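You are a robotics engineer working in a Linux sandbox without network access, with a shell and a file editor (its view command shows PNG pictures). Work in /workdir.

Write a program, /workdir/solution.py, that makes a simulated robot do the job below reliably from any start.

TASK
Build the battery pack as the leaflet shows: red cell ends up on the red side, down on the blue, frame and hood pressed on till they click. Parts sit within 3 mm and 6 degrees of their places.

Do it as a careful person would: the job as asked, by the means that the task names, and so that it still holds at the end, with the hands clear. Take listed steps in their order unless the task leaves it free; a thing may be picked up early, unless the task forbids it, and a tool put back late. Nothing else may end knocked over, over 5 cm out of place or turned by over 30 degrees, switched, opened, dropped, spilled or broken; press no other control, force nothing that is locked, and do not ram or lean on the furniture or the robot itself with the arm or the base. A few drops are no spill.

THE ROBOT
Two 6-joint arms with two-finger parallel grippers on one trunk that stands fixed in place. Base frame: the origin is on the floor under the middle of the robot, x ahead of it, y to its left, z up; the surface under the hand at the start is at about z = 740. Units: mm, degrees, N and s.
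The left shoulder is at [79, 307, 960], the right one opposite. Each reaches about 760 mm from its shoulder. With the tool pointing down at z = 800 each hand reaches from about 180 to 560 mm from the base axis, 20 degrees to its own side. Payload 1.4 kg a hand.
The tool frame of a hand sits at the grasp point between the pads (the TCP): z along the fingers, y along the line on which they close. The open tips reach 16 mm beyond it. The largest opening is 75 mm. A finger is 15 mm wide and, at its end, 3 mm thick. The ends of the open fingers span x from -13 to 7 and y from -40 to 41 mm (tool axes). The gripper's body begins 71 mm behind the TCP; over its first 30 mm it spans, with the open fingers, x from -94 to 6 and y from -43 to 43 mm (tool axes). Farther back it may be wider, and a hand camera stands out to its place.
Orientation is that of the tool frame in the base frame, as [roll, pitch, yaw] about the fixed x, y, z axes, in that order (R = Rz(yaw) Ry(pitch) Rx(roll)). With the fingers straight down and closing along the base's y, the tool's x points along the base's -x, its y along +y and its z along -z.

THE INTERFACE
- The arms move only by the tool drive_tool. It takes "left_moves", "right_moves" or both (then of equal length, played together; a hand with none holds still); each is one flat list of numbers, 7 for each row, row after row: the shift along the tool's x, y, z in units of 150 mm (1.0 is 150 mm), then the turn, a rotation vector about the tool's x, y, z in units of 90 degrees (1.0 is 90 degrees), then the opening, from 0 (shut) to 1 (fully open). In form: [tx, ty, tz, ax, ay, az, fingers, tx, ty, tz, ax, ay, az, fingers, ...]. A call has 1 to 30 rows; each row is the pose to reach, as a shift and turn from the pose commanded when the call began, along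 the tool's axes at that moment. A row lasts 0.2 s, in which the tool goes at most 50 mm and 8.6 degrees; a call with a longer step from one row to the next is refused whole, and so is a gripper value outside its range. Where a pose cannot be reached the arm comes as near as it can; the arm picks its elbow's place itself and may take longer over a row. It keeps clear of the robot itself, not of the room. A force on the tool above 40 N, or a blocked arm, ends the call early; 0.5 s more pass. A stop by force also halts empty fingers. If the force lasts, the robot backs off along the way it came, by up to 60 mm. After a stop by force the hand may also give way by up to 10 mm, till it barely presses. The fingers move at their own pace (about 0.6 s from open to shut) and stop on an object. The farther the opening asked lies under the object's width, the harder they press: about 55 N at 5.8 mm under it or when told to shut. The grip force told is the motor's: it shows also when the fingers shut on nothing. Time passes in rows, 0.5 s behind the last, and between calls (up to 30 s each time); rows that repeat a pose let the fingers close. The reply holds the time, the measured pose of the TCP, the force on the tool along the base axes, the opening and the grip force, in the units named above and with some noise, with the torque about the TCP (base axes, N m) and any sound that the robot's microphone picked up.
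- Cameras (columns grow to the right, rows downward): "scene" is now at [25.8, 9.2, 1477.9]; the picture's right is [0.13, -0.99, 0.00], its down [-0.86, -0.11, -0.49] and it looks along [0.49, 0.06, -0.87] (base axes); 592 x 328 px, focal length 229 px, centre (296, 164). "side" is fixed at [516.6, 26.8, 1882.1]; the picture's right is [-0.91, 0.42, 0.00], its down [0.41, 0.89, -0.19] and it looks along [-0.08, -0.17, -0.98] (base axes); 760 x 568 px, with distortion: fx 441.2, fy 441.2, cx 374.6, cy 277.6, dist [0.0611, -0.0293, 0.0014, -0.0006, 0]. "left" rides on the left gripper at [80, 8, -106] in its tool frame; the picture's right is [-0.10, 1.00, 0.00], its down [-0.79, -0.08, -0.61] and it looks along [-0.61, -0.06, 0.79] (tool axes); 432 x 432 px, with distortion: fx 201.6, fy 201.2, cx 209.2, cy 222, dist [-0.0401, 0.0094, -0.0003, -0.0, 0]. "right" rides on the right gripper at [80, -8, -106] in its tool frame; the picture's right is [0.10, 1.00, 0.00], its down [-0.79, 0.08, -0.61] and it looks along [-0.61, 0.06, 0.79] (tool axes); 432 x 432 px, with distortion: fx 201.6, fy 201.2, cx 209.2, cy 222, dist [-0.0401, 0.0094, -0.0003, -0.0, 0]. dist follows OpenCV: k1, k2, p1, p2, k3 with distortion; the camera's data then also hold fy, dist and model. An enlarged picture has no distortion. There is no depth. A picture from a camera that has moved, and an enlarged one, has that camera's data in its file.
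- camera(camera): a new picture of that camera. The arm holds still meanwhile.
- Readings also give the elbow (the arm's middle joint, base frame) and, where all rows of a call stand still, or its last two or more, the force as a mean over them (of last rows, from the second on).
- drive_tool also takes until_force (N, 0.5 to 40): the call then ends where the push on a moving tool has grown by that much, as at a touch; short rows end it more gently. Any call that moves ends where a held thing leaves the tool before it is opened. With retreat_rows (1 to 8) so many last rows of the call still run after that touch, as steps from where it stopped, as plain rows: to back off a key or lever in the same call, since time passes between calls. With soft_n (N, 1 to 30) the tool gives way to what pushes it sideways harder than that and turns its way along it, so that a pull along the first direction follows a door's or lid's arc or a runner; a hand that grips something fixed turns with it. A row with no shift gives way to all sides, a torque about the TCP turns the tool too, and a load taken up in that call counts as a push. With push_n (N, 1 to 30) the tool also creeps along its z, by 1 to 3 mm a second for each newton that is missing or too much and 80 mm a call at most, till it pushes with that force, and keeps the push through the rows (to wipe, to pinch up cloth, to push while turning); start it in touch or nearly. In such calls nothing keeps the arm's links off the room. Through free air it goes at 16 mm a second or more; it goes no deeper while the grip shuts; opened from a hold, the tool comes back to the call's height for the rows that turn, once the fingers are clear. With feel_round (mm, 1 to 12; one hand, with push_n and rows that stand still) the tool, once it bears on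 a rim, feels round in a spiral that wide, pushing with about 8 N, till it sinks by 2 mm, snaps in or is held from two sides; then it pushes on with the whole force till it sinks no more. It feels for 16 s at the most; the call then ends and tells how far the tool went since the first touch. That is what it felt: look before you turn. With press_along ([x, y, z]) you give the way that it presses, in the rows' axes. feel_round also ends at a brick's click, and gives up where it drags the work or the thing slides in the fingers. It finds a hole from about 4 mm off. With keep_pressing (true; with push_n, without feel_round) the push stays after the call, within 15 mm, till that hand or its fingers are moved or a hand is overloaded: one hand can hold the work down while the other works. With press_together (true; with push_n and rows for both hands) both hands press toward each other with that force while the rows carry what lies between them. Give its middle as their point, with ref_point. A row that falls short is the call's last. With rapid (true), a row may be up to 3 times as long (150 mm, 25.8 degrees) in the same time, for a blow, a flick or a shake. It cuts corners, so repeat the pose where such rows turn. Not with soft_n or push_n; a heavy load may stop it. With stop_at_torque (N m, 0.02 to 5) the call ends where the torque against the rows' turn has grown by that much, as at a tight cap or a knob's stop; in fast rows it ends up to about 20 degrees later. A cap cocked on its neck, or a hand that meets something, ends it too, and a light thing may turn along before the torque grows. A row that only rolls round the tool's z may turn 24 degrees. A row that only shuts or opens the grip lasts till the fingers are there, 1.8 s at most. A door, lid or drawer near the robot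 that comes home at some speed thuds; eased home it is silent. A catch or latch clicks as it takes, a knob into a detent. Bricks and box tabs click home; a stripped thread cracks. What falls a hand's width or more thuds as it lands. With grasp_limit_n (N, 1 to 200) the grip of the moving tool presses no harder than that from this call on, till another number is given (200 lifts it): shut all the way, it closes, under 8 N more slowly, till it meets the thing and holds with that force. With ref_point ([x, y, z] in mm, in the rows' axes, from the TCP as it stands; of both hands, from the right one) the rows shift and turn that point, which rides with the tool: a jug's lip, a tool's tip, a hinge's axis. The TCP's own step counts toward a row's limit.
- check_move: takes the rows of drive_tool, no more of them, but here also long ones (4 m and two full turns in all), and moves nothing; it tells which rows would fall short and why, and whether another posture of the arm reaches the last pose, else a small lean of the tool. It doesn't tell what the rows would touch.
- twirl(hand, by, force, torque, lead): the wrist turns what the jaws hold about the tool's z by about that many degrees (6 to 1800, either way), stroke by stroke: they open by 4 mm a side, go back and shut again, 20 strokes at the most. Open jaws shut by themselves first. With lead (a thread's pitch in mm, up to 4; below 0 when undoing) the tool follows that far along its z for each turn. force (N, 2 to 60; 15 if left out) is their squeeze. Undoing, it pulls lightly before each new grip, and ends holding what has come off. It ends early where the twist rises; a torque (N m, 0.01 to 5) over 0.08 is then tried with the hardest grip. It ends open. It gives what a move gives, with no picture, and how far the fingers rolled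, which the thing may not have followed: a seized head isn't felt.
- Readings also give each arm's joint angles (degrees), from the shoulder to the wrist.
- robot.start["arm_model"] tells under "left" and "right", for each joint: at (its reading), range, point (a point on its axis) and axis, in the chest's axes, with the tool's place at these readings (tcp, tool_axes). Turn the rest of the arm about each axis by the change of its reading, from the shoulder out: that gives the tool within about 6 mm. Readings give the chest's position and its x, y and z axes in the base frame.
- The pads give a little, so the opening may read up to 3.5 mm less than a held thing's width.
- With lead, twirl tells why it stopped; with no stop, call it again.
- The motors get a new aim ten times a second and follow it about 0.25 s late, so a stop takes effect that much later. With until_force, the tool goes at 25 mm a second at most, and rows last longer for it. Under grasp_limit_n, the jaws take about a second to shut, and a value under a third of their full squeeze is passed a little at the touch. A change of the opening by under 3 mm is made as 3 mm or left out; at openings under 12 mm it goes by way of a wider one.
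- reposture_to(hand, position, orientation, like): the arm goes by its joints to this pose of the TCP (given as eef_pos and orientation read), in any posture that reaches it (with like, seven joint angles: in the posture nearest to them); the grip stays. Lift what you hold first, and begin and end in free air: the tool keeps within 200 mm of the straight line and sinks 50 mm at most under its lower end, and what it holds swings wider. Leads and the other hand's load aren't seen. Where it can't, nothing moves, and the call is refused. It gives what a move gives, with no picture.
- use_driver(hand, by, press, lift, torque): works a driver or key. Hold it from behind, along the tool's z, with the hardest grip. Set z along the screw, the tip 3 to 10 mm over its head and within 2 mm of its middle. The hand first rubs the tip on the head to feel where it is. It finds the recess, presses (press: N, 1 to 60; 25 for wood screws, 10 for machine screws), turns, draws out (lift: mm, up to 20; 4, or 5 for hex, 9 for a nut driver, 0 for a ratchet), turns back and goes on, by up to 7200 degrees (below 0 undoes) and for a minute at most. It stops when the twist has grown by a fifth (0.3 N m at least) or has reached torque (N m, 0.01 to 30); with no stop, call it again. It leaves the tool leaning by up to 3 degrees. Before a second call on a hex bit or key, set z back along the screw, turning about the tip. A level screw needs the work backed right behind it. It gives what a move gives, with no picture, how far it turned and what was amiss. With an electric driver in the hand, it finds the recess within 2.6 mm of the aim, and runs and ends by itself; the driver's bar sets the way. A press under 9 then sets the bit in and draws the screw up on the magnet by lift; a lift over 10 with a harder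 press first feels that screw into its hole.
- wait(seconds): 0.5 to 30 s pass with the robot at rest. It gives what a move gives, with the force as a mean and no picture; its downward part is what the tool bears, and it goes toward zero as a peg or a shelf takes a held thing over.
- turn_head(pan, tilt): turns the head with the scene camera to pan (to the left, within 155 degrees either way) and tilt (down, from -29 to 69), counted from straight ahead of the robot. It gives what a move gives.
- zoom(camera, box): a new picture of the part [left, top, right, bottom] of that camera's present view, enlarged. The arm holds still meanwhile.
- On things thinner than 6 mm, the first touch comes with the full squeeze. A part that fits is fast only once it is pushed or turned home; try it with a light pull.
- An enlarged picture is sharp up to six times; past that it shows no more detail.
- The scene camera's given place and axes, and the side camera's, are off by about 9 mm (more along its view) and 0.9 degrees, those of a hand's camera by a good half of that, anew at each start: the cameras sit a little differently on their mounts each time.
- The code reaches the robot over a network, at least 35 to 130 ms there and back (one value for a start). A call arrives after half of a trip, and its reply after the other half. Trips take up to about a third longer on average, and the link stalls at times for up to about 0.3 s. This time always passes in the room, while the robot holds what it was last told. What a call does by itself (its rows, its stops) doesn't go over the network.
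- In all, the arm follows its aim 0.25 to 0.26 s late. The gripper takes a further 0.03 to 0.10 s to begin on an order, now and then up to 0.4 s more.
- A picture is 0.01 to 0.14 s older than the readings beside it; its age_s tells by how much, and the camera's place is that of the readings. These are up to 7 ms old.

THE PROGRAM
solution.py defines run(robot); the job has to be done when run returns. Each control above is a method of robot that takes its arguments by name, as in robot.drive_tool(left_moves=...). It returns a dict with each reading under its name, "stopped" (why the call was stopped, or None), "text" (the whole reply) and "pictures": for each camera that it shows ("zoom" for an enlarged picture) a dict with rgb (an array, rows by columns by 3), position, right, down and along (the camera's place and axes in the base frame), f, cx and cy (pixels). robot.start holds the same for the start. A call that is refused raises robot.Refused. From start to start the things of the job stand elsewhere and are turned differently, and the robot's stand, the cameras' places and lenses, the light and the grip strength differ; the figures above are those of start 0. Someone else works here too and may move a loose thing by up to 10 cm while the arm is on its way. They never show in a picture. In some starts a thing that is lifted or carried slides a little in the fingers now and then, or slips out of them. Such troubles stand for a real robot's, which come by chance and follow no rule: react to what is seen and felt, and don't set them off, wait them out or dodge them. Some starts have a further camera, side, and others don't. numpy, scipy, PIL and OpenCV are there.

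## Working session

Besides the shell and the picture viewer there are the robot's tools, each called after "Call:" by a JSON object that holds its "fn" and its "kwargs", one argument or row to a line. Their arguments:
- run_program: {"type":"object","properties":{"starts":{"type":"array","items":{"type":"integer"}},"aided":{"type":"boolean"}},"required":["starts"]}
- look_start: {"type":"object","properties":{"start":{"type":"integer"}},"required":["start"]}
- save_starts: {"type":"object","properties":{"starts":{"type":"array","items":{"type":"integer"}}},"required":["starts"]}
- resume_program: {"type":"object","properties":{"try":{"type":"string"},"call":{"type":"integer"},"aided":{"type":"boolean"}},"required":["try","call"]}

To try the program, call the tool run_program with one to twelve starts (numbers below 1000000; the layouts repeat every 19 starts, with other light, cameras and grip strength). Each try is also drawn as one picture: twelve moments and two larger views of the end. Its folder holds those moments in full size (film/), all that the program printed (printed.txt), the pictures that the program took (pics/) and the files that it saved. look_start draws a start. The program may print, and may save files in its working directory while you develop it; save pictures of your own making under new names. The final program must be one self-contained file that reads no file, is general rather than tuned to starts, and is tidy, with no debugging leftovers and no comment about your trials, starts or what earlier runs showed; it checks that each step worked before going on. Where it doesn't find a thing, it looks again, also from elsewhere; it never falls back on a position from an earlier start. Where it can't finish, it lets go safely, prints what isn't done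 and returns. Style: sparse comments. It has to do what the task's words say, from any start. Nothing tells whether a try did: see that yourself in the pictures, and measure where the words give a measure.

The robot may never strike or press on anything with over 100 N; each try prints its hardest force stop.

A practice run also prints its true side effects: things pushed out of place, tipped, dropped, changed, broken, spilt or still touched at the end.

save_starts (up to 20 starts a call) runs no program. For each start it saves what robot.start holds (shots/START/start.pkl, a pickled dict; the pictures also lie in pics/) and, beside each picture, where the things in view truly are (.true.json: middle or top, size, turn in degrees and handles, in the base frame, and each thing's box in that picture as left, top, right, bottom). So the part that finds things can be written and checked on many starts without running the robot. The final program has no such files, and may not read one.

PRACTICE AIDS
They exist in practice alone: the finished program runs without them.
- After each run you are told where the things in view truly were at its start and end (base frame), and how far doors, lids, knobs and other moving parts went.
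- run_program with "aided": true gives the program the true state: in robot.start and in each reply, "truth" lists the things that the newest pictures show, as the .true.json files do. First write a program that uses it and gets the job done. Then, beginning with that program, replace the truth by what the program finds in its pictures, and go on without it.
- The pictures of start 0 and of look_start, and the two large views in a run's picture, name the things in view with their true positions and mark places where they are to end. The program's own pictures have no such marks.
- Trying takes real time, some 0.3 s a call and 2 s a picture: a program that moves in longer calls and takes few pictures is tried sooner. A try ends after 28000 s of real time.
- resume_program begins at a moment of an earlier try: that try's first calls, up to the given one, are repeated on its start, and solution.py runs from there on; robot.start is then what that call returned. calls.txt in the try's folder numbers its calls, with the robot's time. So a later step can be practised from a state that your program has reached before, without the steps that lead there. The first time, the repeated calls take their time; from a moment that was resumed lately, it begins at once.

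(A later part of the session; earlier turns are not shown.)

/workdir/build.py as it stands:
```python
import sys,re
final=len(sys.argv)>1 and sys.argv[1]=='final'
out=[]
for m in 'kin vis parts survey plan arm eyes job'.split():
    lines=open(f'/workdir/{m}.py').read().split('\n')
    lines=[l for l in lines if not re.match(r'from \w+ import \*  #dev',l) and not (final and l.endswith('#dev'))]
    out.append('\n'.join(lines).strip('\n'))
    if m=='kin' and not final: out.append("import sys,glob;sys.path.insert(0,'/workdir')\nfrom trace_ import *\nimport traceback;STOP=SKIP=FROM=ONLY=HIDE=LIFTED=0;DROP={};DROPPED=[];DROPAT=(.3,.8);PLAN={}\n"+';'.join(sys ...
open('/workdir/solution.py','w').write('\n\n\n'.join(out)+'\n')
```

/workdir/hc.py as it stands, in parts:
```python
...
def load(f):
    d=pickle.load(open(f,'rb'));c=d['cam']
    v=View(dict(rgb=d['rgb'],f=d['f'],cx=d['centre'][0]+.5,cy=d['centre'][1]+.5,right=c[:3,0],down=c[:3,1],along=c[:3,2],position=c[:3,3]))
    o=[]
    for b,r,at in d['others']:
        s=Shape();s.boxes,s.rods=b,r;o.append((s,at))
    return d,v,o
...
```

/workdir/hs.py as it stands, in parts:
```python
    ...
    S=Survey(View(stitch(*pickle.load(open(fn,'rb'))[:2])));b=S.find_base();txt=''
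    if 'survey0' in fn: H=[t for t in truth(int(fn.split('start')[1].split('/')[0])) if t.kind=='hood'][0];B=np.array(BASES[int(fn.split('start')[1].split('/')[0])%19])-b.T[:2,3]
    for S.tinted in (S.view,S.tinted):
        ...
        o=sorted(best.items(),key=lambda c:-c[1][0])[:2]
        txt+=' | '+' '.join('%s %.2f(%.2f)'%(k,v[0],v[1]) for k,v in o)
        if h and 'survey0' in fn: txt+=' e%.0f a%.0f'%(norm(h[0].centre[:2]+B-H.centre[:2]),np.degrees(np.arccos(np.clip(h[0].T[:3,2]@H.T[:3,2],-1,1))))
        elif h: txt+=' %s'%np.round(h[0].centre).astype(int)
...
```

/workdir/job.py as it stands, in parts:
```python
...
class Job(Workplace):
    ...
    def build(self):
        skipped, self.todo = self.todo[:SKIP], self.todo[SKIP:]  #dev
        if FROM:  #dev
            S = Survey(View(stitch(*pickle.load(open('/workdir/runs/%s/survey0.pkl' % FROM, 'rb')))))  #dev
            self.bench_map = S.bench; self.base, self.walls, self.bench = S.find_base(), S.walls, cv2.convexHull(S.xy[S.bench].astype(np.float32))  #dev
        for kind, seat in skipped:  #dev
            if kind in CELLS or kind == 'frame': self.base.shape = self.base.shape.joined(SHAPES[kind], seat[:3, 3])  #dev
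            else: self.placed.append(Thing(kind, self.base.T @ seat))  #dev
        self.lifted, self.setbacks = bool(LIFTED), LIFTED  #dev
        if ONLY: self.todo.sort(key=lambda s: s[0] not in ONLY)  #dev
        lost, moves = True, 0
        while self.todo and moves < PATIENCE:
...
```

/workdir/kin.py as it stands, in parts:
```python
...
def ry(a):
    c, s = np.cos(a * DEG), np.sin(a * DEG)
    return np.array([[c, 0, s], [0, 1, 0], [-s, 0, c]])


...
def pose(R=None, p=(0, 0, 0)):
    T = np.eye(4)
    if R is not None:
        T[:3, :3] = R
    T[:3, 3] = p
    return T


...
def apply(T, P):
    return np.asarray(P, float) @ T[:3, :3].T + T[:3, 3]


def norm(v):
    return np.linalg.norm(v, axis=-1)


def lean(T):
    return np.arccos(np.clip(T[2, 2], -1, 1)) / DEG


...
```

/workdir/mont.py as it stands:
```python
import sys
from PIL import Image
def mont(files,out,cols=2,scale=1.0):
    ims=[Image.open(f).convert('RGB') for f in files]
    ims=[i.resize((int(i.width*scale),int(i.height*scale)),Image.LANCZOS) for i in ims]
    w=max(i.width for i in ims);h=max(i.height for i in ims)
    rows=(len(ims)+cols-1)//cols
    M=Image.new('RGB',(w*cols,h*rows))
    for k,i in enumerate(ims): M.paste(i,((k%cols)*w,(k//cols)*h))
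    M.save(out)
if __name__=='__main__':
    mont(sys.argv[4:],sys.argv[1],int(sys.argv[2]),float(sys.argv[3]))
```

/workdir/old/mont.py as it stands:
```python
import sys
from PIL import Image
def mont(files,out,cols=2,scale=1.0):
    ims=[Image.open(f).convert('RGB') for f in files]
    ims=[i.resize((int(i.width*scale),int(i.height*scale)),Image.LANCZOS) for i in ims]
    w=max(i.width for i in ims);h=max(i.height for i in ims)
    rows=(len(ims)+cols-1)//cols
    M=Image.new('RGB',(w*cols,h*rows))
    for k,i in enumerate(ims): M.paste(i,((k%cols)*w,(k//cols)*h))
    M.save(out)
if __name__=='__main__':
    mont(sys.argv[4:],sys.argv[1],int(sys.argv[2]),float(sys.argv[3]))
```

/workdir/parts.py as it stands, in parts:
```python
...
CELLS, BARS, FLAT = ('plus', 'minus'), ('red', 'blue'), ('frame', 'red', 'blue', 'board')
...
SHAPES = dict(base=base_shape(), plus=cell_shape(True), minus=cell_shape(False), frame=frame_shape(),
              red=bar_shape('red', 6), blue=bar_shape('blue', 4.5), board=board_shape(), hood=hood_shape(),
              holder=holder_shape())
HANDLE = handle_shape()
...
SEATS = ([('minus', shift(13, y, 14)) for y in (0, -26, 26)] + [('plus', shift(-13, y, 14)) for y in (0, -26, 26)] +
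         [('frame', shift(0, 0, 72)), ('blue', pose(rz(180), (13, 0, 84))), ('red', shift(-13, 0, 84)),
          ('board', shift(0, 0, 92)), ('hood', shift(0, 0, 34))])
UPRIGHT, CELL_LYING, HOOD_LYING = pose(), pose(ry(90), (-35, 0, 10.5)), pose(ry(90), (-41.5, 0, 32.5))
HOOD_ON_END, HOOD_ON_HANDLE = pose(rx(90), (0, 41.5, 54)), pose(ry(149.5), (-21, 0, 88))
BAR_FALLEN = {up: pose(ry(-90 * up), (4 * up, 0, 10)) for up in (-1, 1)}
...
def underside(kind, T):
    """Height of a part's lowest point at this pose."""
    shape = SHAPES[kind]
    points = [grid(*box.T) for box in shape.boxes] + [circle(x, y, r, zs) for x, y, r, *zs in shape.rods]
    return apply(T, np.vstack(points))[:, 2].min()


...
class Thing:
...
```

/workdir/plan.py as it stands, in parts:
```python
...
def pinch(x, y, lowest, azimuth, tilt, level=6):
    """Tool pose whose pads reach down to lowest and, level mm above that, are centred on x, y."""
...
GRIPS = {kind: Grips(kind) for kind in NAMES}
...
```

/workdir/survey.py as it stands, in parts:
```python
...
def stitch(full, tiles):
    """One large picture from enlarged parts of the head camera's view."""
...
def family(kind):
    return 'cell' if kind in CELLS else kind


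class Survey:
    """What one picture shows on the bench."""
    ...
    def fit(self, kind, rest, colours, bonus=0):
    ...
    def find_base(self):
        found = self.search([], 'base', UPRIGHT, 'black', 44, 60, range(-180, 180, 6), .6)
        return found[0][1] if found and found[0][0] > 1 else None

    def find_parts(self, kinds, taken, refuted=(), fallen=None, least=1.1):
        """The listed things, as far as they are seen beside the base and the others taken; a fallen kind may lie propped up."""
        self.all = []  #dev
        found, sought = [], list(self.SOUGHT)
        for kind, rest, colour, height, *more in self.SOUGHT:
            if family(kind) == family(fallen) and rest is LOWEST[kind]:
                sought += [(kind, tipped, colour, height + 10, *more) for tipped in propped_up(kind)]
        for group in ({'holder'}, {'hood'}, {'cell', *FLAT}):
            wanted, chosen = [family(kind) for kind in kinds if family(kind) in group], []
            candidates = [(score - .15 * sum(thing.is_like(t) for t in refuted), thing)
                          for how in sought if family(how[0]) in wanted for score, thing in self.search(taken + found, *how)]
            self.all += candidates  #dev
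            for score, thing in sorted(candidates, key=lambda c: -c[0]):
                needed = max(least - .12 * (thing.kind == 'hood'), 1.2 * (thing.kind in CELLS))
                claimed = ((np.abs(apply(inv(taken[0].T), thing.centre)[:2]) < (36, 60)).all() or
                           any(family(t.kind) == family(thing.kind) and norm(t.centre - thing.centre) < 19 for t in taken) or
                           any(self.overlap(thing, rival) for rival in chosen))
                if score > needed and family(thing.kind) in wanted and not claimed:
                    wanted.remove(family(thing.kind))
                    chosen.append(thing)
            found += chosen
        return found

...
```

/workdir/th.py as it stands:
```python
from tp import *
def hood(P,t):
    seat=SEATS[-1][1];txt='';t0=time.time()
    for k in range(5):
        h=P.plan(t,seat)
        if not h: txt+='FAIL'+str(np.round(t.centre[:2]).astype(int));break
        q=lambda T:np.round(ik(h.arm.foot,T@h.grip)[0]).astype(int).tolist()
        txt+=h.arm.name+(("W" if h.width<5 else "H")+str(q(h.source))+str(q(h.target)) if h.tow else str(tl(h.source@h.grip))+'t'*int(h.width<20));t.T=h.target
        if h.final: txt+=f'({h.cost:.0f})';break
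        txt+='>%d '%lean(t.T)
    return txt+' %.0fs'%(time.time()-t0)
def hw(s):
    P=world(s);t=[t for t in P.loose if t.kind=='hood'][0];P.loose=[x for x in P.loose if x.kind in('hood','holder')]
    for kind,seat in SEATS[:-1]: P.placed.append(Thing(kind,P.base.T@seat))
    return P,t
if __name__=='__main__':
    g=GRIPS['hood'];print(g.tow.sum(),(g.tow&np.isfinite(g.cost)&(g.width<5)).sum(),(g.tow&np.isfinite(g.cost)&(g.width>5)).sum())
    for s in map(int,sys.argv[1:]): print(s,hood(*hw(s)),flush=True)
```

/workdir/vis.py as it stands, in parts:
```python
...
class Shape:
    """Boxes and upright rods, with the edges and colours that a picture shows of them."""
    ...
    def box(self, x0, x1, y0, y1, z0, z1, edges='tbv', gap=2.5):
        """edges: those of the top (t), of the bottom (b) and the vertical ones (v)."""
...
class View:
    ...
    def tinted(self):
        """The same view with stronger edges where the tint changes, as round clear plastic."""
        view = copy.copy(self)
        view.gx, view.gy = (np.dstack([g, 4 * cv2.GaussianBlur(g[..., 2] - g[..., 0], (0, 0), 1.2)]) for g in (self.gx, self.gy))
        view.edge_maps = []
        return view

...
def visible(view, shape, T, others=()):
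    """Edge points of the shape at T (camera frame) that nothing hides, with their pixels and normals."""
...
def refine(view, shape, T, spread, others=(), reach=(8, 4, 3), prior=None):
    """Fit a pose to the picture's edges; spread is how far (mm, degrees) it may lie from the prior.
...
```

```bash
cd /workdir && ls runs/063_*/survey[1-9].pkl runs/062_*/survey*.pkl runs/059_*/survey*.pkl 2>/dev/null | wc -l; F=($(ls runs/063_*/survey[1-5].pkl runs/062_*/survey[0-4].pkl runs/059_*/survey*.pkl runs/038_start70/survey[1-3].pkl runs/043_start97/survey23.pkl 2>/dev/null)); n=${#F[@]}; h=$((n/2)); sed -i "s/if 'survey0' in fn: H/first='survey0' in fn and fn[5:8] not in ('062','059')\n    if first: H/; s/if h and 'survey0' in fn/if h and first/" hs.py; (timeout 570 python3 hs.py ${F[@]:0:h} > /tmp/a.txt 2>&1 &); timeout 570 python3 hs.py ${F[@]:h} > /tmp/b.txt 2>&1; sleep 8; cat /tmp/a.txt /tmp/b.txt
```

```text
86
Traceback (most recent call last):
  File "/workdir/hs.py", line 9, in <module>
    found=S.find_parts(['hood','holder'],[b] if b else []);best={}
  File "/workdir/survey.py", line 191, in find_parts
    claimed = ((np.abs(apply(inv(taken[0].T), thing.centre)[:2]) < (36, 60)).all() or
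                                 ~~~~~^^^
IndexError: list index out of range
Traceback (most recent call last):
  File "/workdir/hs.py", line 9, in <module>
    found=S.find_parts(['hood','holder'],[b] if b else []);best={}
  File "/workdir/survey.py", line 191, in find_parts
    claimed = ((np.abs(apply(inv(taken[0].T), thing.centre)[:2]) < (36, 60)).all() or
                                 ~~~~~^^^
IndexError: list index out of range
```

```bash
cd /workdir && cat > hs2.py <<'E'
# hs2.py files : hood candidates plain / tinted, pack built
from survey import *
from dev import *
def sv(fn): return Survey(View(stitch(*pickle.load(open(fn,'rb'))[:2])))
for fn in sys.argv[1:]:
    S=sv(fn);txt='';n=int(fn.split('start')[1].split('/')[0])
    f0=fn.split('survey')[0]+'survey0.pkl'
    if fn[5:8] in('062','059'): f0=[f for f in sorted(glob.glob('runs/0[456][134]_start*/survey0.pkl')) if int(f.split('start')[1].split('/')[0])%19==n%19][0]
    b=sv(f0).find_base();pack=[b]+[Thing(k,b.T@s) for k,s in SEATS[:10]]
    for S.tinted in (S.view,S.tinted):
        found=S.find_parts(['hood','holder'],pack);best={}
        for s,t in S.all:
            if t.kind=='hood':
                k='up' if lean(t.T)<20 else 'TIP' if lean(t.T)>120 else 'ly' if abs(t.T[2,0])>.7 else 'end'
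                best[k]=max(best.get(k,(0,0,0)),(s,*t.note))
        h=[t for t in found if t.kind=='hood']
        o=sorted(best.items(),key=lambda c:-c[1][0])[:2]
        txt+=' | '+' '.join('%s %.2f(%.2f)'%(k,v[0],v[1]) for k,v in o)+(' %s'%np.round(h[0].centre).astype(int) if h else ' NONE')
    print(fn[5:-4].replace('_start','/').replace('/survey',':'),txt,flush=True)
E
F=($(ls runs/063_*/survey[2-4].pkl runs/062_*/survey[0-4].pkl runs/059_*/survey*.pkl runs/038_start70/survey[1-2].pkl runs/043_start97/survey23.pkl 2>/dev/null)); n=${#F[@]}; h=$((n/2)); (timeout 570 python3 hs2.py ${F[@]:0:h} > /tmp/a.txt 2>&1 &); timeout 570 python3 hs2.py ${F[@]:h} > /tmp/b.txt 2>&1; sleep 8; cat /tmp/a.txt /tmp/b.txt
```

```text
038/70:1  | ly 1.61(0.74) end 1.06(0.27) [ 338 -319  773] | ly 1.64(0.78) end 1.06(0.28) [ 338 -319  773]
038/70:2  | TIP 1.22(0.65) ly 0.00(0.24) [ 522 -318  786] | TIP 1.30(0.72) ly 0.00(0.21) [ 523 -320  786]
043/97:23  | ly 1.12(0.26) TIP 1.03(0.26) [ 519 -202  773] | ly 1.22(0.35) TIP 1.12(0.34) [ 520 -202  773]
059/141:0  | TIP 0.87(0.43) ly 0.83(0.38) NONE | TIP 0.86(0.42) ly 0.82(0.42) NONE
059/141:1  | TIP 1.05(0.62) up 0.63(0.32) [817 491 789] | TIP 1.05(0.61) up 0.67(0.25) [818 489 789]
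059/141:10  | TIP 0.84(0.33) ly 0.82(0.37) NONE | end 0.83(0.32) ly 0.81(0.36) NONE
059/141:11  | TIP 0.98(0.45) ly 0.82(0.37) [785 -56 788] | ly 0.85(0.43) end 0.83(0.33) NONE
059/141:12  | TIP 0.83(0.33) ly 0.82(0.37) NONE | ly 0.85(0.43) end 0.84(0.33) NONE
059/141:13  | TIP 0.80(0.35) up 0.62(0.27) NONE | TIP 0.85(0.41) up 0.68(0.27) NONE
059/141:14  | TIP 0.83(0.32) ly 0.83(0.37) NONE | ly 0.82(0.38) end 0.81(0.32) NONE
059/141:15  | TIP 0.97(0.54) ly 0.88(0.38) NONE | TIP 1.05(0.61) ly 0.88(0.39) [855 488 791]
059/141:16  | TIP 0.85(0.41) ly 0.84(0.26) NONE | TIP 0.86(0.42) ly 0.84(0.27) NONE
059/141:2  | TIP 0.83(0.32) ly 0.82(0.37) NONE | ly 0.84(0.44) end 0.83(0.33) NONE
059/141:3  | up 0.71(0.37) end 0.00(0.24) NONE | up 0.68(0.26) end 0.45(0.25) NONE
059/141:4  | TIP 0.84(0.33) ly 0.82(0.30) NONE | ly 0.82(0.41) TIP 0.80(0.36) NONE
059/141:5  | TIP 0.83(0.33) ly 0.82(0.30) NONE | ly 0.82(0.41) TIP 0.79(0.35) NONE
059/141:6  | ly 0.81(0.30) end 0.78(0.27) NONE | end 0.84(0.33) ly 0.82(0.42) NONE
059/141:7  | TIP 1.05(0.62) up 0.63(0.28) [817 490 791] | TIP 1.09(0.66) up 0.67(0.25) [817 490 792]
059/141:8  | TIP 0.97(0.43) end 0.85(0.33) NONE | end 0.85(0.33) ly 0.82(0.36) NONE
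059/141:9  | TIP 0.79(0.35) up 0.71(0.37) NONE | TIP 0.70(0.26) up 0.67(0.26) NONE
062/145:0  | TIP 0.99(0.56) ly 0.00(0.12) [ 555 -574  790] | TIP 1.03(0.59) ly 0.00(0.13) [ 555 -574  789]
062/145:1  | TIP 0.92(0.49) ly 0.00(0.12) NONE | TIP 1.02(0.58) ly 0.00(0.12) [ 561 -576  787]
062/145:2  | end 0.86(0.35) TIP 0.76(0.31) NONE | end 0.80(0.33) TIP 0.77(0.33) NONE
062/145:3  | TIP 0.95(0.53) end 0.73(0.41) NONE | TIP 0.97(0.53) end 0.73(0.41) NONE
062/145:4  | TIP 0.57(0.27) ly 0.00(0.11) NONE | TIP 0.73(0.26) ly 0.00(0.12) NONE
063/156:2  | up 1.48(0.57) ly 0.99(0.27) [ 368 -281  790] | up 1.62(0.72) end 1.10(0.34) [ 368 -281  790]
063/164:2  | end 1.23(0.56) TIP 0.92(0.41) [ 470 -108  794] | end 1.36(0.69) TIP 0.90(0.40) [ 470 -108  794]
063/164:3  | end 1.37(0.55) TIP 1.01(0.42) [484 -79 794] | end 1.51(0.69) TIP 0.97(0.37) [484 -79 794]
063/164:4  | TIP 1.24(0.48) end 1.03(0.28) [497 -25 790] | TIP 1.25(0.49) end 1.01(0.26) [498 -26 790]
063/166:2  | up 1.23(0.56) TIP 1.01(0.51) [581 158 790] | up 1.36(0.68) ly 1.01(0.37) [581 158 790]
063/166:3  | up 1.37(0.62) ly 0.87(0.25) [485 248 790] | up 1.52(0.77) TIP 1.02(0.38) [485 248 790]
063/166:4  | up 1.31(0.58) ly 0.95(0.31) [468 193 790] | up 1.51(0.78) ly 1.06(0.43) [468 193 790]
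063/169:2  | ly 1.60(0.68) TIP 1.12(0.36) [440  97 773] | ly 1.63(0.70) TIP 1.17(0.40) [440  97 773]
063/170:2  | ly 1.54(0.63) TIP 0.78(0.26) [455 139 773] | ly 1.63(0.73) end 1.08(0.25) [455 139 773]
063/179:2  | ly 1.34(0.52) end 1.16(0.39) [ 462 -329  773] | ly 1.44(0.62) end 1.20(0.43) [ 462 -329  773]
063/185:2  | up 1.37(0.58) TIP 1.05(0.38) [563  75 790] | up 1.58(0.79) TIP 1.30(0.63) [563  75 790]
```

```bash
cd /workdir && grep -B3 -A3 "see .* hood q 0.[45]" runs/065_*/log.txt | grep -v "LAG\|mv \|offset\|chi" | cut -c1-150 | head -50
```

```text
runs/065_start186/log.txt-   servo [0.96 0.1  1.49] 0.83
runs/065_start186/log.txt:  see 243 r hood q 0.47 moved [ 0.59 -2.14 -1.12 -0.51 -0.74  0.15]
runs/065_start186/log.txt-   servo [-0.22  0.78  0.52] 0.93
runs/065_start186/log.txt:  see 244 r hood q 0.47 moved [ 0.32  0.17 -0.14  0.28 -0.49 -0.19]
runs/065_start186/log.txt-   servo [3.12 0.42 1.36] 0.53
runs/065_start186/log.txt:  see 245 r hood q 0.49 moved [ 0.14 -0.68  0.33 -0.4   0.04  0.11]
runs/065_start186/log.txt-   servo [ 0.68 -0.66 -0.35] 0.29
--
runs/065_start186/log.txt:  see 247 r hood q 0.54 moved [ 1.31 -1.61  0.53 -1.38 -0.39  0.22]
--
runs/065_start196/log.txt-  see 299 l base q 0.71 moved [-0.33  1.06  0.61  0.15  0.06  0.12]
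runs/065_start196/log.txt:  see 300 l hood q 0.57 moved [ 0.7   0.18 -7.48 -0.55 -0.6   0.17]
--
runs/065_start196/log.txt-  see 305 l base q 0.72 moved [0.05 0.14 0.22 0.07 0.03 0.06]
runs/065_start196/log.txt:  see 306 l hood q 0.59 moved [ 0.51  0.52  0.18  0.06 -0.48  0.07]
runs/065_start196/log.txt-   servo [-0.34 -1.29 -0.17] 0.43
```

```bash
cd /workdir && d=runs/065_start186/s; python3 mont.py /tmp/m.png 3 0.8 $d/240_* $d/241_* $d/242_* $d/243_* $d/245_* $d/247_*; ./lg 065_start186 "TAKE hood" | head -24
```

```text
TAKE hood right stage q [-4.52 39.23 108.1 3.08 -28.12 -39.02] cost 16.93 [650.2]
 see 239 r hood q 0.67 moved [-1.2 -0.07 -0.39 -0.05 -0.28 0.18]
 see 240 r hood q 0.64 moved [0.19 0.25 -0.11 -0.07 -0.26 -0.05]
 servo [3.99 0.02 3.09] 0.55
 see 241 r hood q 0.65 moved [0.12 0.07 0.98 0.23 -0.19 0.21]
 servo [3.3 0.57 2.3 ] 0.82
 see 242 r hood q 0.66 moved [-0.05 -0.36 -0.35 -0.03 -0.11 0.08]
 servo [0.96 0.1 1.49] 0.83
 see 243 r hood q 0.47 moved [0.59 -2.14 -1.12 -0.51 -0.74 0.15]
 servo [-0.22 0.78 0.52] 0.93
 see 244 r hood q 0.47 moved [0.32 0.17 -0.14 0.28 -0.49 -0.19]
 servo [3.12 0.42 1.36] 0.53
 see 245 r hood q 0.49 moved [0.14 -0.68 0.33 -0.4 0.04 0.11]
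 servo [0.68 -0.66 -0.35] 0.29
 gripped 43.50 44.00
 see 246 r hood q 0.60 moved [-5.26 0.77 -1.67 0.93 3.45 -0.78]
 see 247 r hood q 0.54 moved [1.31 -1.61 0.53 -1.38 -0.39 0.22]
 push 1 moved [-1.52 1. -0.13] clicks 0
 down [3.49 1.47 -2.33 0.16 -1.15 -0.34] 43.50
 distrust left [-0.04 -0.01 0.04 0.02 -0.06 0.04 0.02 0.09 0.06] False
 distrust right [-0.03 0.21 -0.28 -0.23 -0.53 0.03 -0.14 0.05 -0.49] False
 truth 1 []
survey [('holder', [509, 345, 752], 0), ('hood', [421, 21, 773], 89)]
 handle 248 [0.7473353611541244, 0.52]
```

View /tmp/m.png

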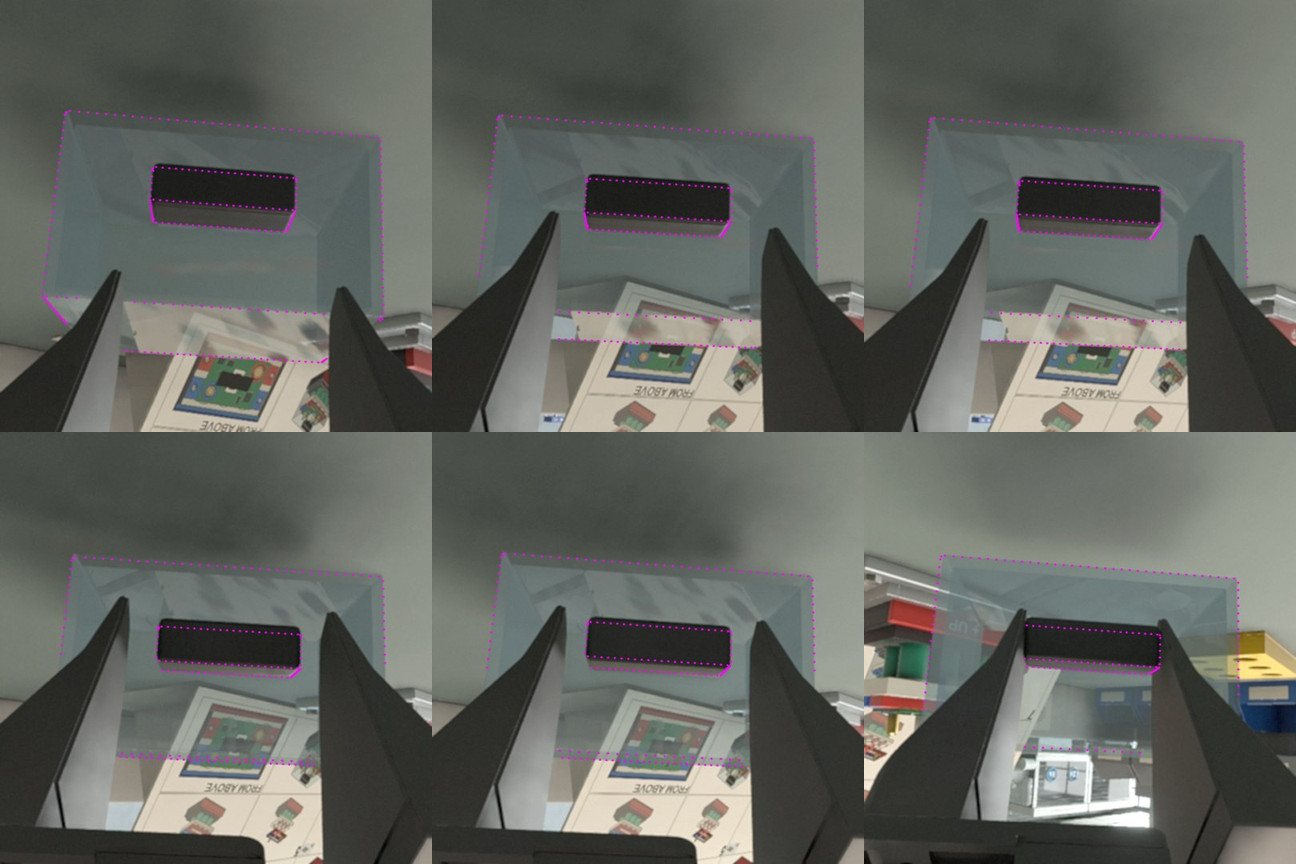

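```bash
cd /workdir && grep -h "gripped .* 10.60" runs/0[456]*/log.txt | awk '{print $2}' | sort -n | tr '\n' ' '; echo; grep -n "10\.6\|5\.3" parts.py plan.py job.py eyes.py survey.py | cut -c1-150; cat > hh.py <<'E'
from hc import *
import parts
def mk(a,b,z):
    s=Shape();s.box(-a,a,-b,b,83,z,gap=2);s.box(-32.5,32.5,-54,54,0,83,gap=3);return s
D=[]
for f in sorted(glob.glob('runs/065_*/h/*'))[::2]:
    d,v,o=load(f);t=v.tinted();T,q,_=fit(t,d['T'],d['doubt'],o)
    if q>.45 and len(visible(t,HANDLE,T,o+[(SHAPES['hood'],T)])[0])>25: D.append((t,T,o,d['how']))
print(len(D),collections.Counter(x[3] for x in D))
for a,b,z in [(5.3,21.8,99),(6,21.8,99),(6.5,21.8,99),(7,21.8,99),(7,22,99),(6.8,21.8,98.5),(6.8,21.8,99.5),(7.5,22,99)]:
    S=mk(a,b,z);Q=collections.defaultdict(list)
    for t,T,o,how in D: Q[how].append(refine(t,S,T,[3,3,3,1.5,1.5,1.5],o,(6,4,3))[1])
    print(a,b,z,{k:(round(float(np.mean(x)),3),round(min(x),2)) for k,x in Q.items()})
E
python3 hh.py
```

```text
13.20 13.20 13.20 13.20 13.20 13.20 13.30 13.30 13.30 13.30 13.30 13.30 13.30 13.30 13.40 13.40 13.40 13.50 13.50 13.50 13.50 13.50 13.50 13.60 13.60 13.80 
parts.py:121:    s.box(-5.3, 5.3, -21.8, 21.8, 83, 99, gap=2)
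parts.py:152:    inner = [(4.2, 3.95, -36.66), (7.1, .18, 3.34), (5.3, 0, 16), (-5.2, 0, 16), (-17.2, 0, 3.34), (-36.8, 1.25, -18.66)]
parts.py:154:        for chain, gap in ((flank, 2), (inner, 2.5), ([(5.3, 0, 16), (5.3, 2, 16)], .4)):
plan.py:9:TIPS = grid((-5.2, 5.3), (-2.9, 2.9), 16)
plan.py:74:        spots += [((55.5, 14 * np.sign(a), 32.5), a + 180, 72, 10.6, 30, 6 + (80 - abs(a)) / 10)]
plan.py:125:            rows += [(pinch(0, 0, 86, 90, t, 5), 10.6, 28, 6, False) for t in range(-60, 104, 8)]
job.py:97:        log('TAKE', thing.kind, arm.name, 'rake', 'q', ik(arm.foot, T)[0], apply(inv(thing.T) @ T, (5.3, 0, 16)), now)  #dev
56 Counter({'loose': 42, 'seat': 11, 'held': 2, 'watch': 1})
5.3 21.8 99 {'loose': (0.746, 0.47), 'held': (0.563, 0.52), 'seat': (0.662, 0.61), 'watch': (0.622, 0.62)}
6 21.8 99 {'loose': (0.762, 0.54), 'held': (0.61, 0.59), 'seat': (0.673, 0.62), 'watch': (0.612, 0.61)}
6.5 21.8 99 {'loose': (0.757, 0.54), 'held': (0.713, 0.69), 'seat': (0.664, 0.6), 'watch': (0.612, 0.61)}
7 21.8 99 {'loose': (0.738, 0.53), 'held': (0.692, 0.65), 'seat': (0.629, 0.55), 'watch': (0.609, 0.61)}
7 22 99 {'loose': (0.731, 0.53), 'held': (0.694, 0.67), 'seat': (0.625, 0.54), 'watch': (0.608, 0.61)}
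6.8 21.8 98.5 {'loose': (0.751, 0.54), 'held': (0.714, 0.69), 'seat': (0.65, 0.56), 'watch': (0.607, 0.61)}
6.8 21.8 99.5 {'loose': (0.734, 0.52), 'held': (0.694, 0.65), 'seat': (0.635, 0.57), 'watch': (0.609, 0.61)}
7.5 22 99 {'loose': (0.712, 0.52), 'held': (0.598, 0.58), 'seat': (0.587, 0.52), 'watch': (0.615, 0.62)}
```

```bash
cd /workdir && python3 - <<'E'
def sub(f,a,b):
    s=open(f).read();assert s.count(a)==1,(f,a);open(f,'w').write(s.replace(a,b))
sub('parts.py','s.box(-5.3, 5.3, -21.8, 21.8, 83, 99, gap=2)','s.box(-6.4, 6.4, -21.8, 21.8, 83, 99, gap=2)')
sub('plan.py','a + 180, 72, 10.6, 30,','a + 180, 72, 14, 30,')
sub('plan.py','(pinch(0, 0, 86, 90, t, 5), 10.6, 28, 6, False)','(pinch(0, 0, 86, 90, t, 5), 14, 30, 6, False)')
sub('parts.py','pose(ry(149.5), (-21, 0, 88))','pose(ry(148.5), (-21, 0, 87.8))')
sub('survey.py',"needed = max(least - .12 * (thing.kind == 'hood'), 1.2 * (thing.kind in CELLS))","needed = max(least - .12 * (thing.kind == 'hood'), 1.2 if thing.kind in CELLS else 1.1)")
sub('survey.py',"fallen=None, least=1.1):","fallen=None, least=0):")
E
python3 -c "
from plan import *
print(underside('hood',HOOD_ON_HANDLE),apply(HOOD_ON_HANDLE,np.array([(32.5,0,83),(6.4,0,99)])))
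g=GRIPS['hood'];print([(w,int((np.isfinite(g.cost)&(g.width==w)&(g.tow==t)).sum())) for w,t in ((44,0),(14,0),(14,1),(2.5,1))])"; cd old/v065 && python3 -c "
from plan import *
g=GRIPS['hood'];print([(w,int((np.isfinite(g.cost)&(g.width==w)&(g.tow==t)).sum())) for w,t in ((44,0),(10.6,0),(10.6,1),(2.5,1))])"; cd ../..; (python3 th.py 0 1 2 3 4 5 6 7 8 9 > /tmp/a.txt &) ; python3 th.py 10 11 12 13 14 15 16 17 18 > /tmp/b.txt; sleep 3; cat /tmp/a.txt /tmp/b.txt
```

```text
0.044632914762800624 [[-5.34342447  0.          0.04966301]
 [25.27046086  0.          0.04463291]]
[(44, 104), (14, 17), (14, 18), (2.5, 50)]
[(44, 104), (10.6, 17), (10.6, 18), (2.5, 50)]
128 50 18
0 RW[1, 61, 113, -71, 39, -82][19, 58, 121, -69, 58, -74]>90 R-11(4) 1s
1 R-2(4) 0s
2 R-20(3) 0s
3 R13>90 R-17(3) 1s
4 RH[12, 77, 69, -38, -6, -92][37, 56, 125, -63, 48, -69]>90 R4(5) 1s
5 R1(5) 0s
6 RW[8, 75, 74, -49, 17, -87][23, 59, 118, -70, 52, -77]>90 R4(5) 1s
7 RW[8, 78, 66, -44, 16, -87][18, 61, 108, -58, 61, -71]>90 R-11(4) 1s
8 R-47>0 R70(4) 1s
9 R55>90 L-23(3) 1s
128 50 18
10 RH[6, 65, 100, -55, 26, 99][-17, 56, 129, -69, -44, 72]>90 R4(4) 1s
11 R-11(4) 0s
12 RW[-17, 60, 115, -70, -49, -102][19, 58, 121, -69, 58, -74]>90 R-11(4) 1s
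13 R-11(3) 0s
14 RH[16, 69, 87, -48, 19, 96][47, 61, 113, -65, 16, 95]>90 L-8(4) 0s
15 R40>90 L-14(4) 1s
16 RH[-12, 64, 101, -56, -20, 83][-26, 56, 134, -77, -39, 75]>90 R-5(4) 1s
17 R40>90 L-11(4) 2s
18 RH[-5, 61, 112, -63, 27, 100][-17, 56, 129, -69, -44, 72]>90 R4(5) 1s
```

```bash
cd /workdir && cat > mg.py <<'E'
import glob,re,numpy as np,collections,sys
Q=collections.defaultdict(list)
for f in sorted(glob.glob('runs/*/log.txt')):
    if f[5:8] not in sys.argv[1:]: continue
    ph='cal';tag=f[5:-8].replace('_start','/');cur=collections.defaultdict(list);kind=None;sunk=0;press=0
    for l in open(f):
        w=l.split()
        if not w: continue
        if w[0]=='TAKE': ph='take';kind=w[1]
        elif w[0]=='gripped': ph='held';Q['grip '+w[2]].append((-abs(float(w[1])-float(w[2])+1),tag))
        elif w[0]=='INSERT': ph='pack';sunk=0;press=0
        elif w[0]=='PRESS': ph='press';press+=1;Q['presses '+w[1]].append((-press,tag))
        elif w[0]=='sunk': sunk+=1;Q['tries '+kind].append((-sunk,tag))
        elif w[0]=='mount': Q['mount'].append((float(w[-1]),tag))
        elif w[0]=='see': cur[ph+' '+w[3]].append(float(w[5]))
        elif w[0]=='seated':
            Q['seated '+w[2]].append((float(w[3]),tag))
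        elif w[0] in('GATE','SLIP','PROPPED'): cur[w[0]].append(1)
    for k,v in cur.items(): Q[k].append((np.median(v) if k[0].islower() else -len(v),tag))
for k,v in sorted(Q.items()):
    v.sort();print('%-14s n%4d med %5.2f  '%(k,len(v),v[len(v)//2][0]),' '.join('%.2f:%s'%x for x in v[:4]))
E
python3 mg.py 041 053 054 063 064 065
```

```text
GATE           n   5 med -1.00   -2.00:053/163 -2.00:064/200 -1.00:064/209 -1.00:065/124
PROPPED        n   4 med -1.00   -7.00:053/163 -1.00:063/179 -1.00:064/200 -1.00:065/67
SLIP           n  19 med -2.00   -4.00:041/80 -4.00:064/200 -3.00:041/74 -3.00:063/170
cal base       n  66 med  0.77   0.72:041/77 0.73:063/164 0.73:064/209 0.74:041/63
grip 10.60     n  24 med -3.70   -4.20:063/170 -4.00:065/67 -3.90:053/130 -3.90:063/156
grip 12        n  91 med -0.50   -0.70:064/194 -0.70:064/204 -0.70:064/213 -0.70:065/70
grip 13.60     n  69 med -0.40   -0.60:041/61 -0.60:041/72 -0.60:041/75 -0.60:054/220
grip 2.50      n  17 med -1.10   -1.50:041/71 -1.20:064/209 -1.10:041/63 -1.10:063/171
grip 20        n   8 med -0.10   -0.20:054/182 -0.20:054/220 -0.20:054/258 -0.20:054/277
grip 21        n 405 med -0.30   -0.60:041/61 -0.60:041/61 -0.60:041/72 -0.60:041/74
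grip 21.80     n  31 med -0.20   -0.40:054/220 -0.40:064/221 -0.40:065/221 -0.30:041/61
grip 4         n  69 med -0.50   -0.80:041/78 -0.80:041/80 -0.80:053/131 -0.80:054/277
grip 44.00     n  82 med -0.50   -0.70:054/277 -0.60:053/123 -0.60:053/123 -0.60:053/129
grip 9         n  86 med -0.40   -1.00:053/128 -0.80:041/77 -0.80:053/130 -0.80:064/209
held blue      n  66 med  0.76   0.65:064/200 0.66:063/160 0.68:063/164 0.69:041/77
held board     n  66 med  0.75   0.69:053/123 0.69:065/200 0.70:041/74 0.70:065/70
held frame     n  66 med  0.73   0.67:053/163 0.67:063/166 0.67:064/200 0.68:064/196
held hood      n  66 med  0.67   0.44:064/200 0.52:064/221 0.53:064/196 0.56:053/131
held minus     n  66 med  0.79   0.75:065/64 0.76:065/70 0.77:041/72 0.77:041/79
held plus      n  66 med  0.78   0.72:063/160 0.74:041/61 0.74:063/296 0.74:065/186
held red       n  66 med  0.77   0.67:063/170 0.67:065/200 0.70:064/200 0.71:041/77
mount          n 132 med  0.74   0.63:064/196 0.63:065/200 0.64:064/200 0.64:065/196
pack base      n  66 med  0.74   0.70:063/179 0.71:041/63 0.71:041/77 0.71:063/164
pack blue      n  66 med  0.74   0.70:064/200 0.70:065/186 0.70:063/160 0.70:063/166
pack board     n  66 med  0.71   0.66:064/200 0.67:065/200 0.68:041/72 0.68:063/166
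pack frame     n  66 med  0.68   0.63:041/63 0.63:041/80 0.64:063/164 0.65:041/61
pack hood      n  66 med  0.70   0.59:064/196 0.63:053/123 0.63:053/128 0.63:053/131
pack minus     n  66 med  0.78   0.73:064/200 0.74:063/160 0.74:063/166 0.75:041/77
pack plus      n  66 med  0.79   0.74:064/200 0.75:041/77 0.75:064/209 0.76:041/74
pack red       n  66 med  0.74   0.67:041/73 0.68:064/206 0.69:063/170 0.69:041/77
press base     n  66 med  0.76   0.71:063/179 0.71:065/200 0.71:053/122 0.72:063/160
presses frame  n  79 med -1.00   -2.00:041/74 -2.00:053/120 -2.00:053/121 -2.00:053/131
presses hood   n  65 med -1.00   -1.00:041/61 -1.00:041/63 -1.00:041/71 -1.00:041/72
seated blue    n  66 med  0.70   0.64:041/63 0.64:063/164 0.65:041/77 0.65:053/130
seated board   n  66 med  0.71   0.62:065/193 0.64:041/71 0.64:053/124 0.64:063/179
seated frame   n 145 med  0.75   0.61:041/63 0.64:063/179 0.65:041/79 0.66:041/78
seated hood    n 130 med  0.67   0.54:053/130 0.59:053/123 0.60:041/73 0.60:053/128
seated minus   n 198 med  0.76   0.65:064/200 0.67:063/164 0.67:064/206 0.67:064/213
seated plus    n 198 med  0.79   0.65:041/78 0.67:064/209 0.68:041/61 0.68:041/77
seated red     n  66 med  0.71   0.61:063/179 0.66:041/75 0.67:041/77 0.67:041/79
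take blue      n  66 med  0.76   0.66:041/77 0.70:063/160 0.72:054/239 0.73:053/120
take board     n  66 med  0.74   0.67:053/131 0.68:064/197 0.68:065/193 0.68:065/221
take frame     n  66 med  0.72   0.66:063/166 0.66:063/170 0.66:064/209 0.69:053/128
take hood      n  66 med  0.67   0.41:053/124 0.49:064/200 0.49:063/164 0.51:064/196
take minus     n  66 med  0.80   0.76:063/166 0.77:065/200 0.78:041/63 0.78:041/72
take plus      n  66 med  0.77   0.72:063/160 0.74:063/179 0.74:064/197 0.75:041/77
take red       n  66 med  0.76   0.70:064/221 0.71:053/163 0.72:064/206 0.72:065/192
tries blue     n  67 med -1.00   -2.00:063/170 -1.00:041/61 -1.00:041/63 -1.00:041/71
tries board    n  67 med -1.00   -2.00:054/201 -1.00:041/61 -1.00:041/63 -1.00:041/71
tries frame    n  66 med -1.00   -1.00:041/61 -1.00:041/63 -1.00:041/71 -1.00:041/72
tries hood     n  65 med -1.00   -1.00:041/61 -1.00:041/63 -1.00:041/71 -1.00:041/72
tries minus    n 202 med -1.00   -2.00:063/156 -2.00:064/202 -2.00:064/208 -2.00:064/213
tries plus     n 211 med -1.00   -3.00:041/72 -3.00:064/200 -2.00:041/72 -2.00:053/120
tries red      n  67 med -1.00   -2.00:041/71 -1.00:041/61 -1.00:041/63 -1.00:041/71
```

```bash
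cd /workdir && for f in runs/0{41,53,54,63,64,65}_*/log.txt; do n=$(sed -n '1,/^survey/p' $f | grep -c "truth"); c=$(grep -m1 "^survey" $f | grep -o "('" | wc -l); [ $n -gt 1 -o $c -ne 12 ] && echo $f $n $c; done; cat > sm2.py <<'E'
from survey import *
from dev import *
import collections
R=collections.defaultdict(list)
for fn in sys.argv[1:]:
    S=Survey(View(stitch(*pickle.load(open(fn,'rb'))[:2])));b=S.find_base();tag=fn[5:-12].replace('_start','/')
    if not b: print(tag,'no base');continue
    found=S.find_parts([k for k,_ in SEATS]+['holder'],[b])
    for t in found:
        s=[s for s,u in S.all if u is t][0];R[t.kind].append((s,tag))
        riv=[s2 for s2,u in S.all if family(u.kind)==family(t.kind) and u not in found and (norm(u.centre-t.centre)>25 and family(t.kind)!='cell' or norm(u.centre-t.centre)<25 and (u.kind!=t.kind or u.T[:3,2]@t.T[:3,2]<.7))]
        if riv: R[t.kind+' margin'].append((s-max(riv),tag))
for k,v in sorted(R.items()):
    v.sort();print('%-14s n%4d med %5.2f  '%(k,len(v),v[len(v)//2][0]),' '.join('%.2f:%s'%x for x in v[:4]))
E
(timeout 570 python3 sm2.py runs/06[35]_*/survey0.pkl runs/054_*/survey0.pkl > /tmp/a.txt 2>&1 &); timeout 570 python3 sm2.py runs/064_*/survey0.pkl runs/053_*/survey0.pkl runs/041_*/survey0.pkl > /tmp/b.txt 2>&1; sleep 5; cat /tmp/a.txt /tmp/b.txt
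```

```text
blue           n  30 med  1.76   1.65:065/64 1.70:063/179 1.70:063/171 1.70:065/67
blue margin    n  30 med  0.69   0.52:063/179 0.55:063/156 0.57:065/186 0.59:063/183
board          n  30 med  1.77   1.68:065/196 1.70:065/221 1.72:054/277 1.73:065/186
frame          n  30 med  1.66   1.55:065/70 1.57:054/277 1.58:063/170 1.59:063/156
holder         n  30 med  1.61   1.37:065/186 1.52:054/277 1.54:065/188 1.54:054/239
hood           n  30 med  1.61   1.30:065/192 1.39:063/183 1.45:063/164 1.48:065/221
hood margin    n  30 med  0.30   0.12:063/170 0.13:065/67 0.14:065/200 0.15:065/191
minus          n  90 med  1.65   1.49:065/67 1.50:065/67 1.51:063/185 1.52:063/166
minus margin   n   1 med  0.52   0.52:065/124
plus           n  90 med  1.56   1.47:054/239 1.47:054/201 1.49:065/200 1.50:065/186
plus margin    n  85 med  0.74   0.37:063/166 0.39:063/185 0.44:063/166 0.45:063/296
red            n  30 med  1.74   1.62:054/201 1.65:063/169 1.65:054/239 1.66:063/296
red margin     n  30 med  0.56   0.18:063/156 0.25:065/64 0.26:065/70 0.32:063/169
blue           n  36 med  1.76   1.65:064/197 1.66:053/121 1.67:064/209 1.70:041/77
blue margin    n  36 med  0.69   0.53:053/129 0.54:064/194 0.54:053/123 0.55:041/72
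board          n  36 med  1.76   1.64:064/194 1.67:064/196 1.70:064/190 1.70:053/120
frame          n  36 med  1.68   1.35:053/163 1.37:053/122 1.43:064/197 1.56:064/194
holder         n  36 med  1.61   1.20:053/122 1.23:053/163 1.33:064/209 1.36:041/80
hood           n  36 med  1.60   1.28:041/78 1.37:053/163 1.39:064/197 1.40:053/126
hood margin    n  36 med  0.28   0.12:041/75 0.12:064/208 0.13:064/200 0.14:041/77
minus          n 108 med  1.66   1.48:041/71 1.48:053/163 1.49:064/209 1.50:064/204
minus margin   n   4 med  1.64   0.50:053/124 0.71:041/63 1.64:053/128 1.68:053/128
plus           n 108 med  1.57   1.45:053/163 1.47:064/197 1.49:064/200 1.49:053/163
plus margin    n  97 med  0.75   0.35:064/194 0.36:041/72 0.37:053/163 0.37:053/129
red            n  36 med  1.74   1.55:053/163 1.62:041/78 1.67:053/122 1.69:064/221
red margin     n  36 med  0.50   0.14:064/194 0.18:041/61 0.21:053/127 0.22:064/213
```

```bash
cd /workdir && python3 build.py dev
```

```text
(no output)
```

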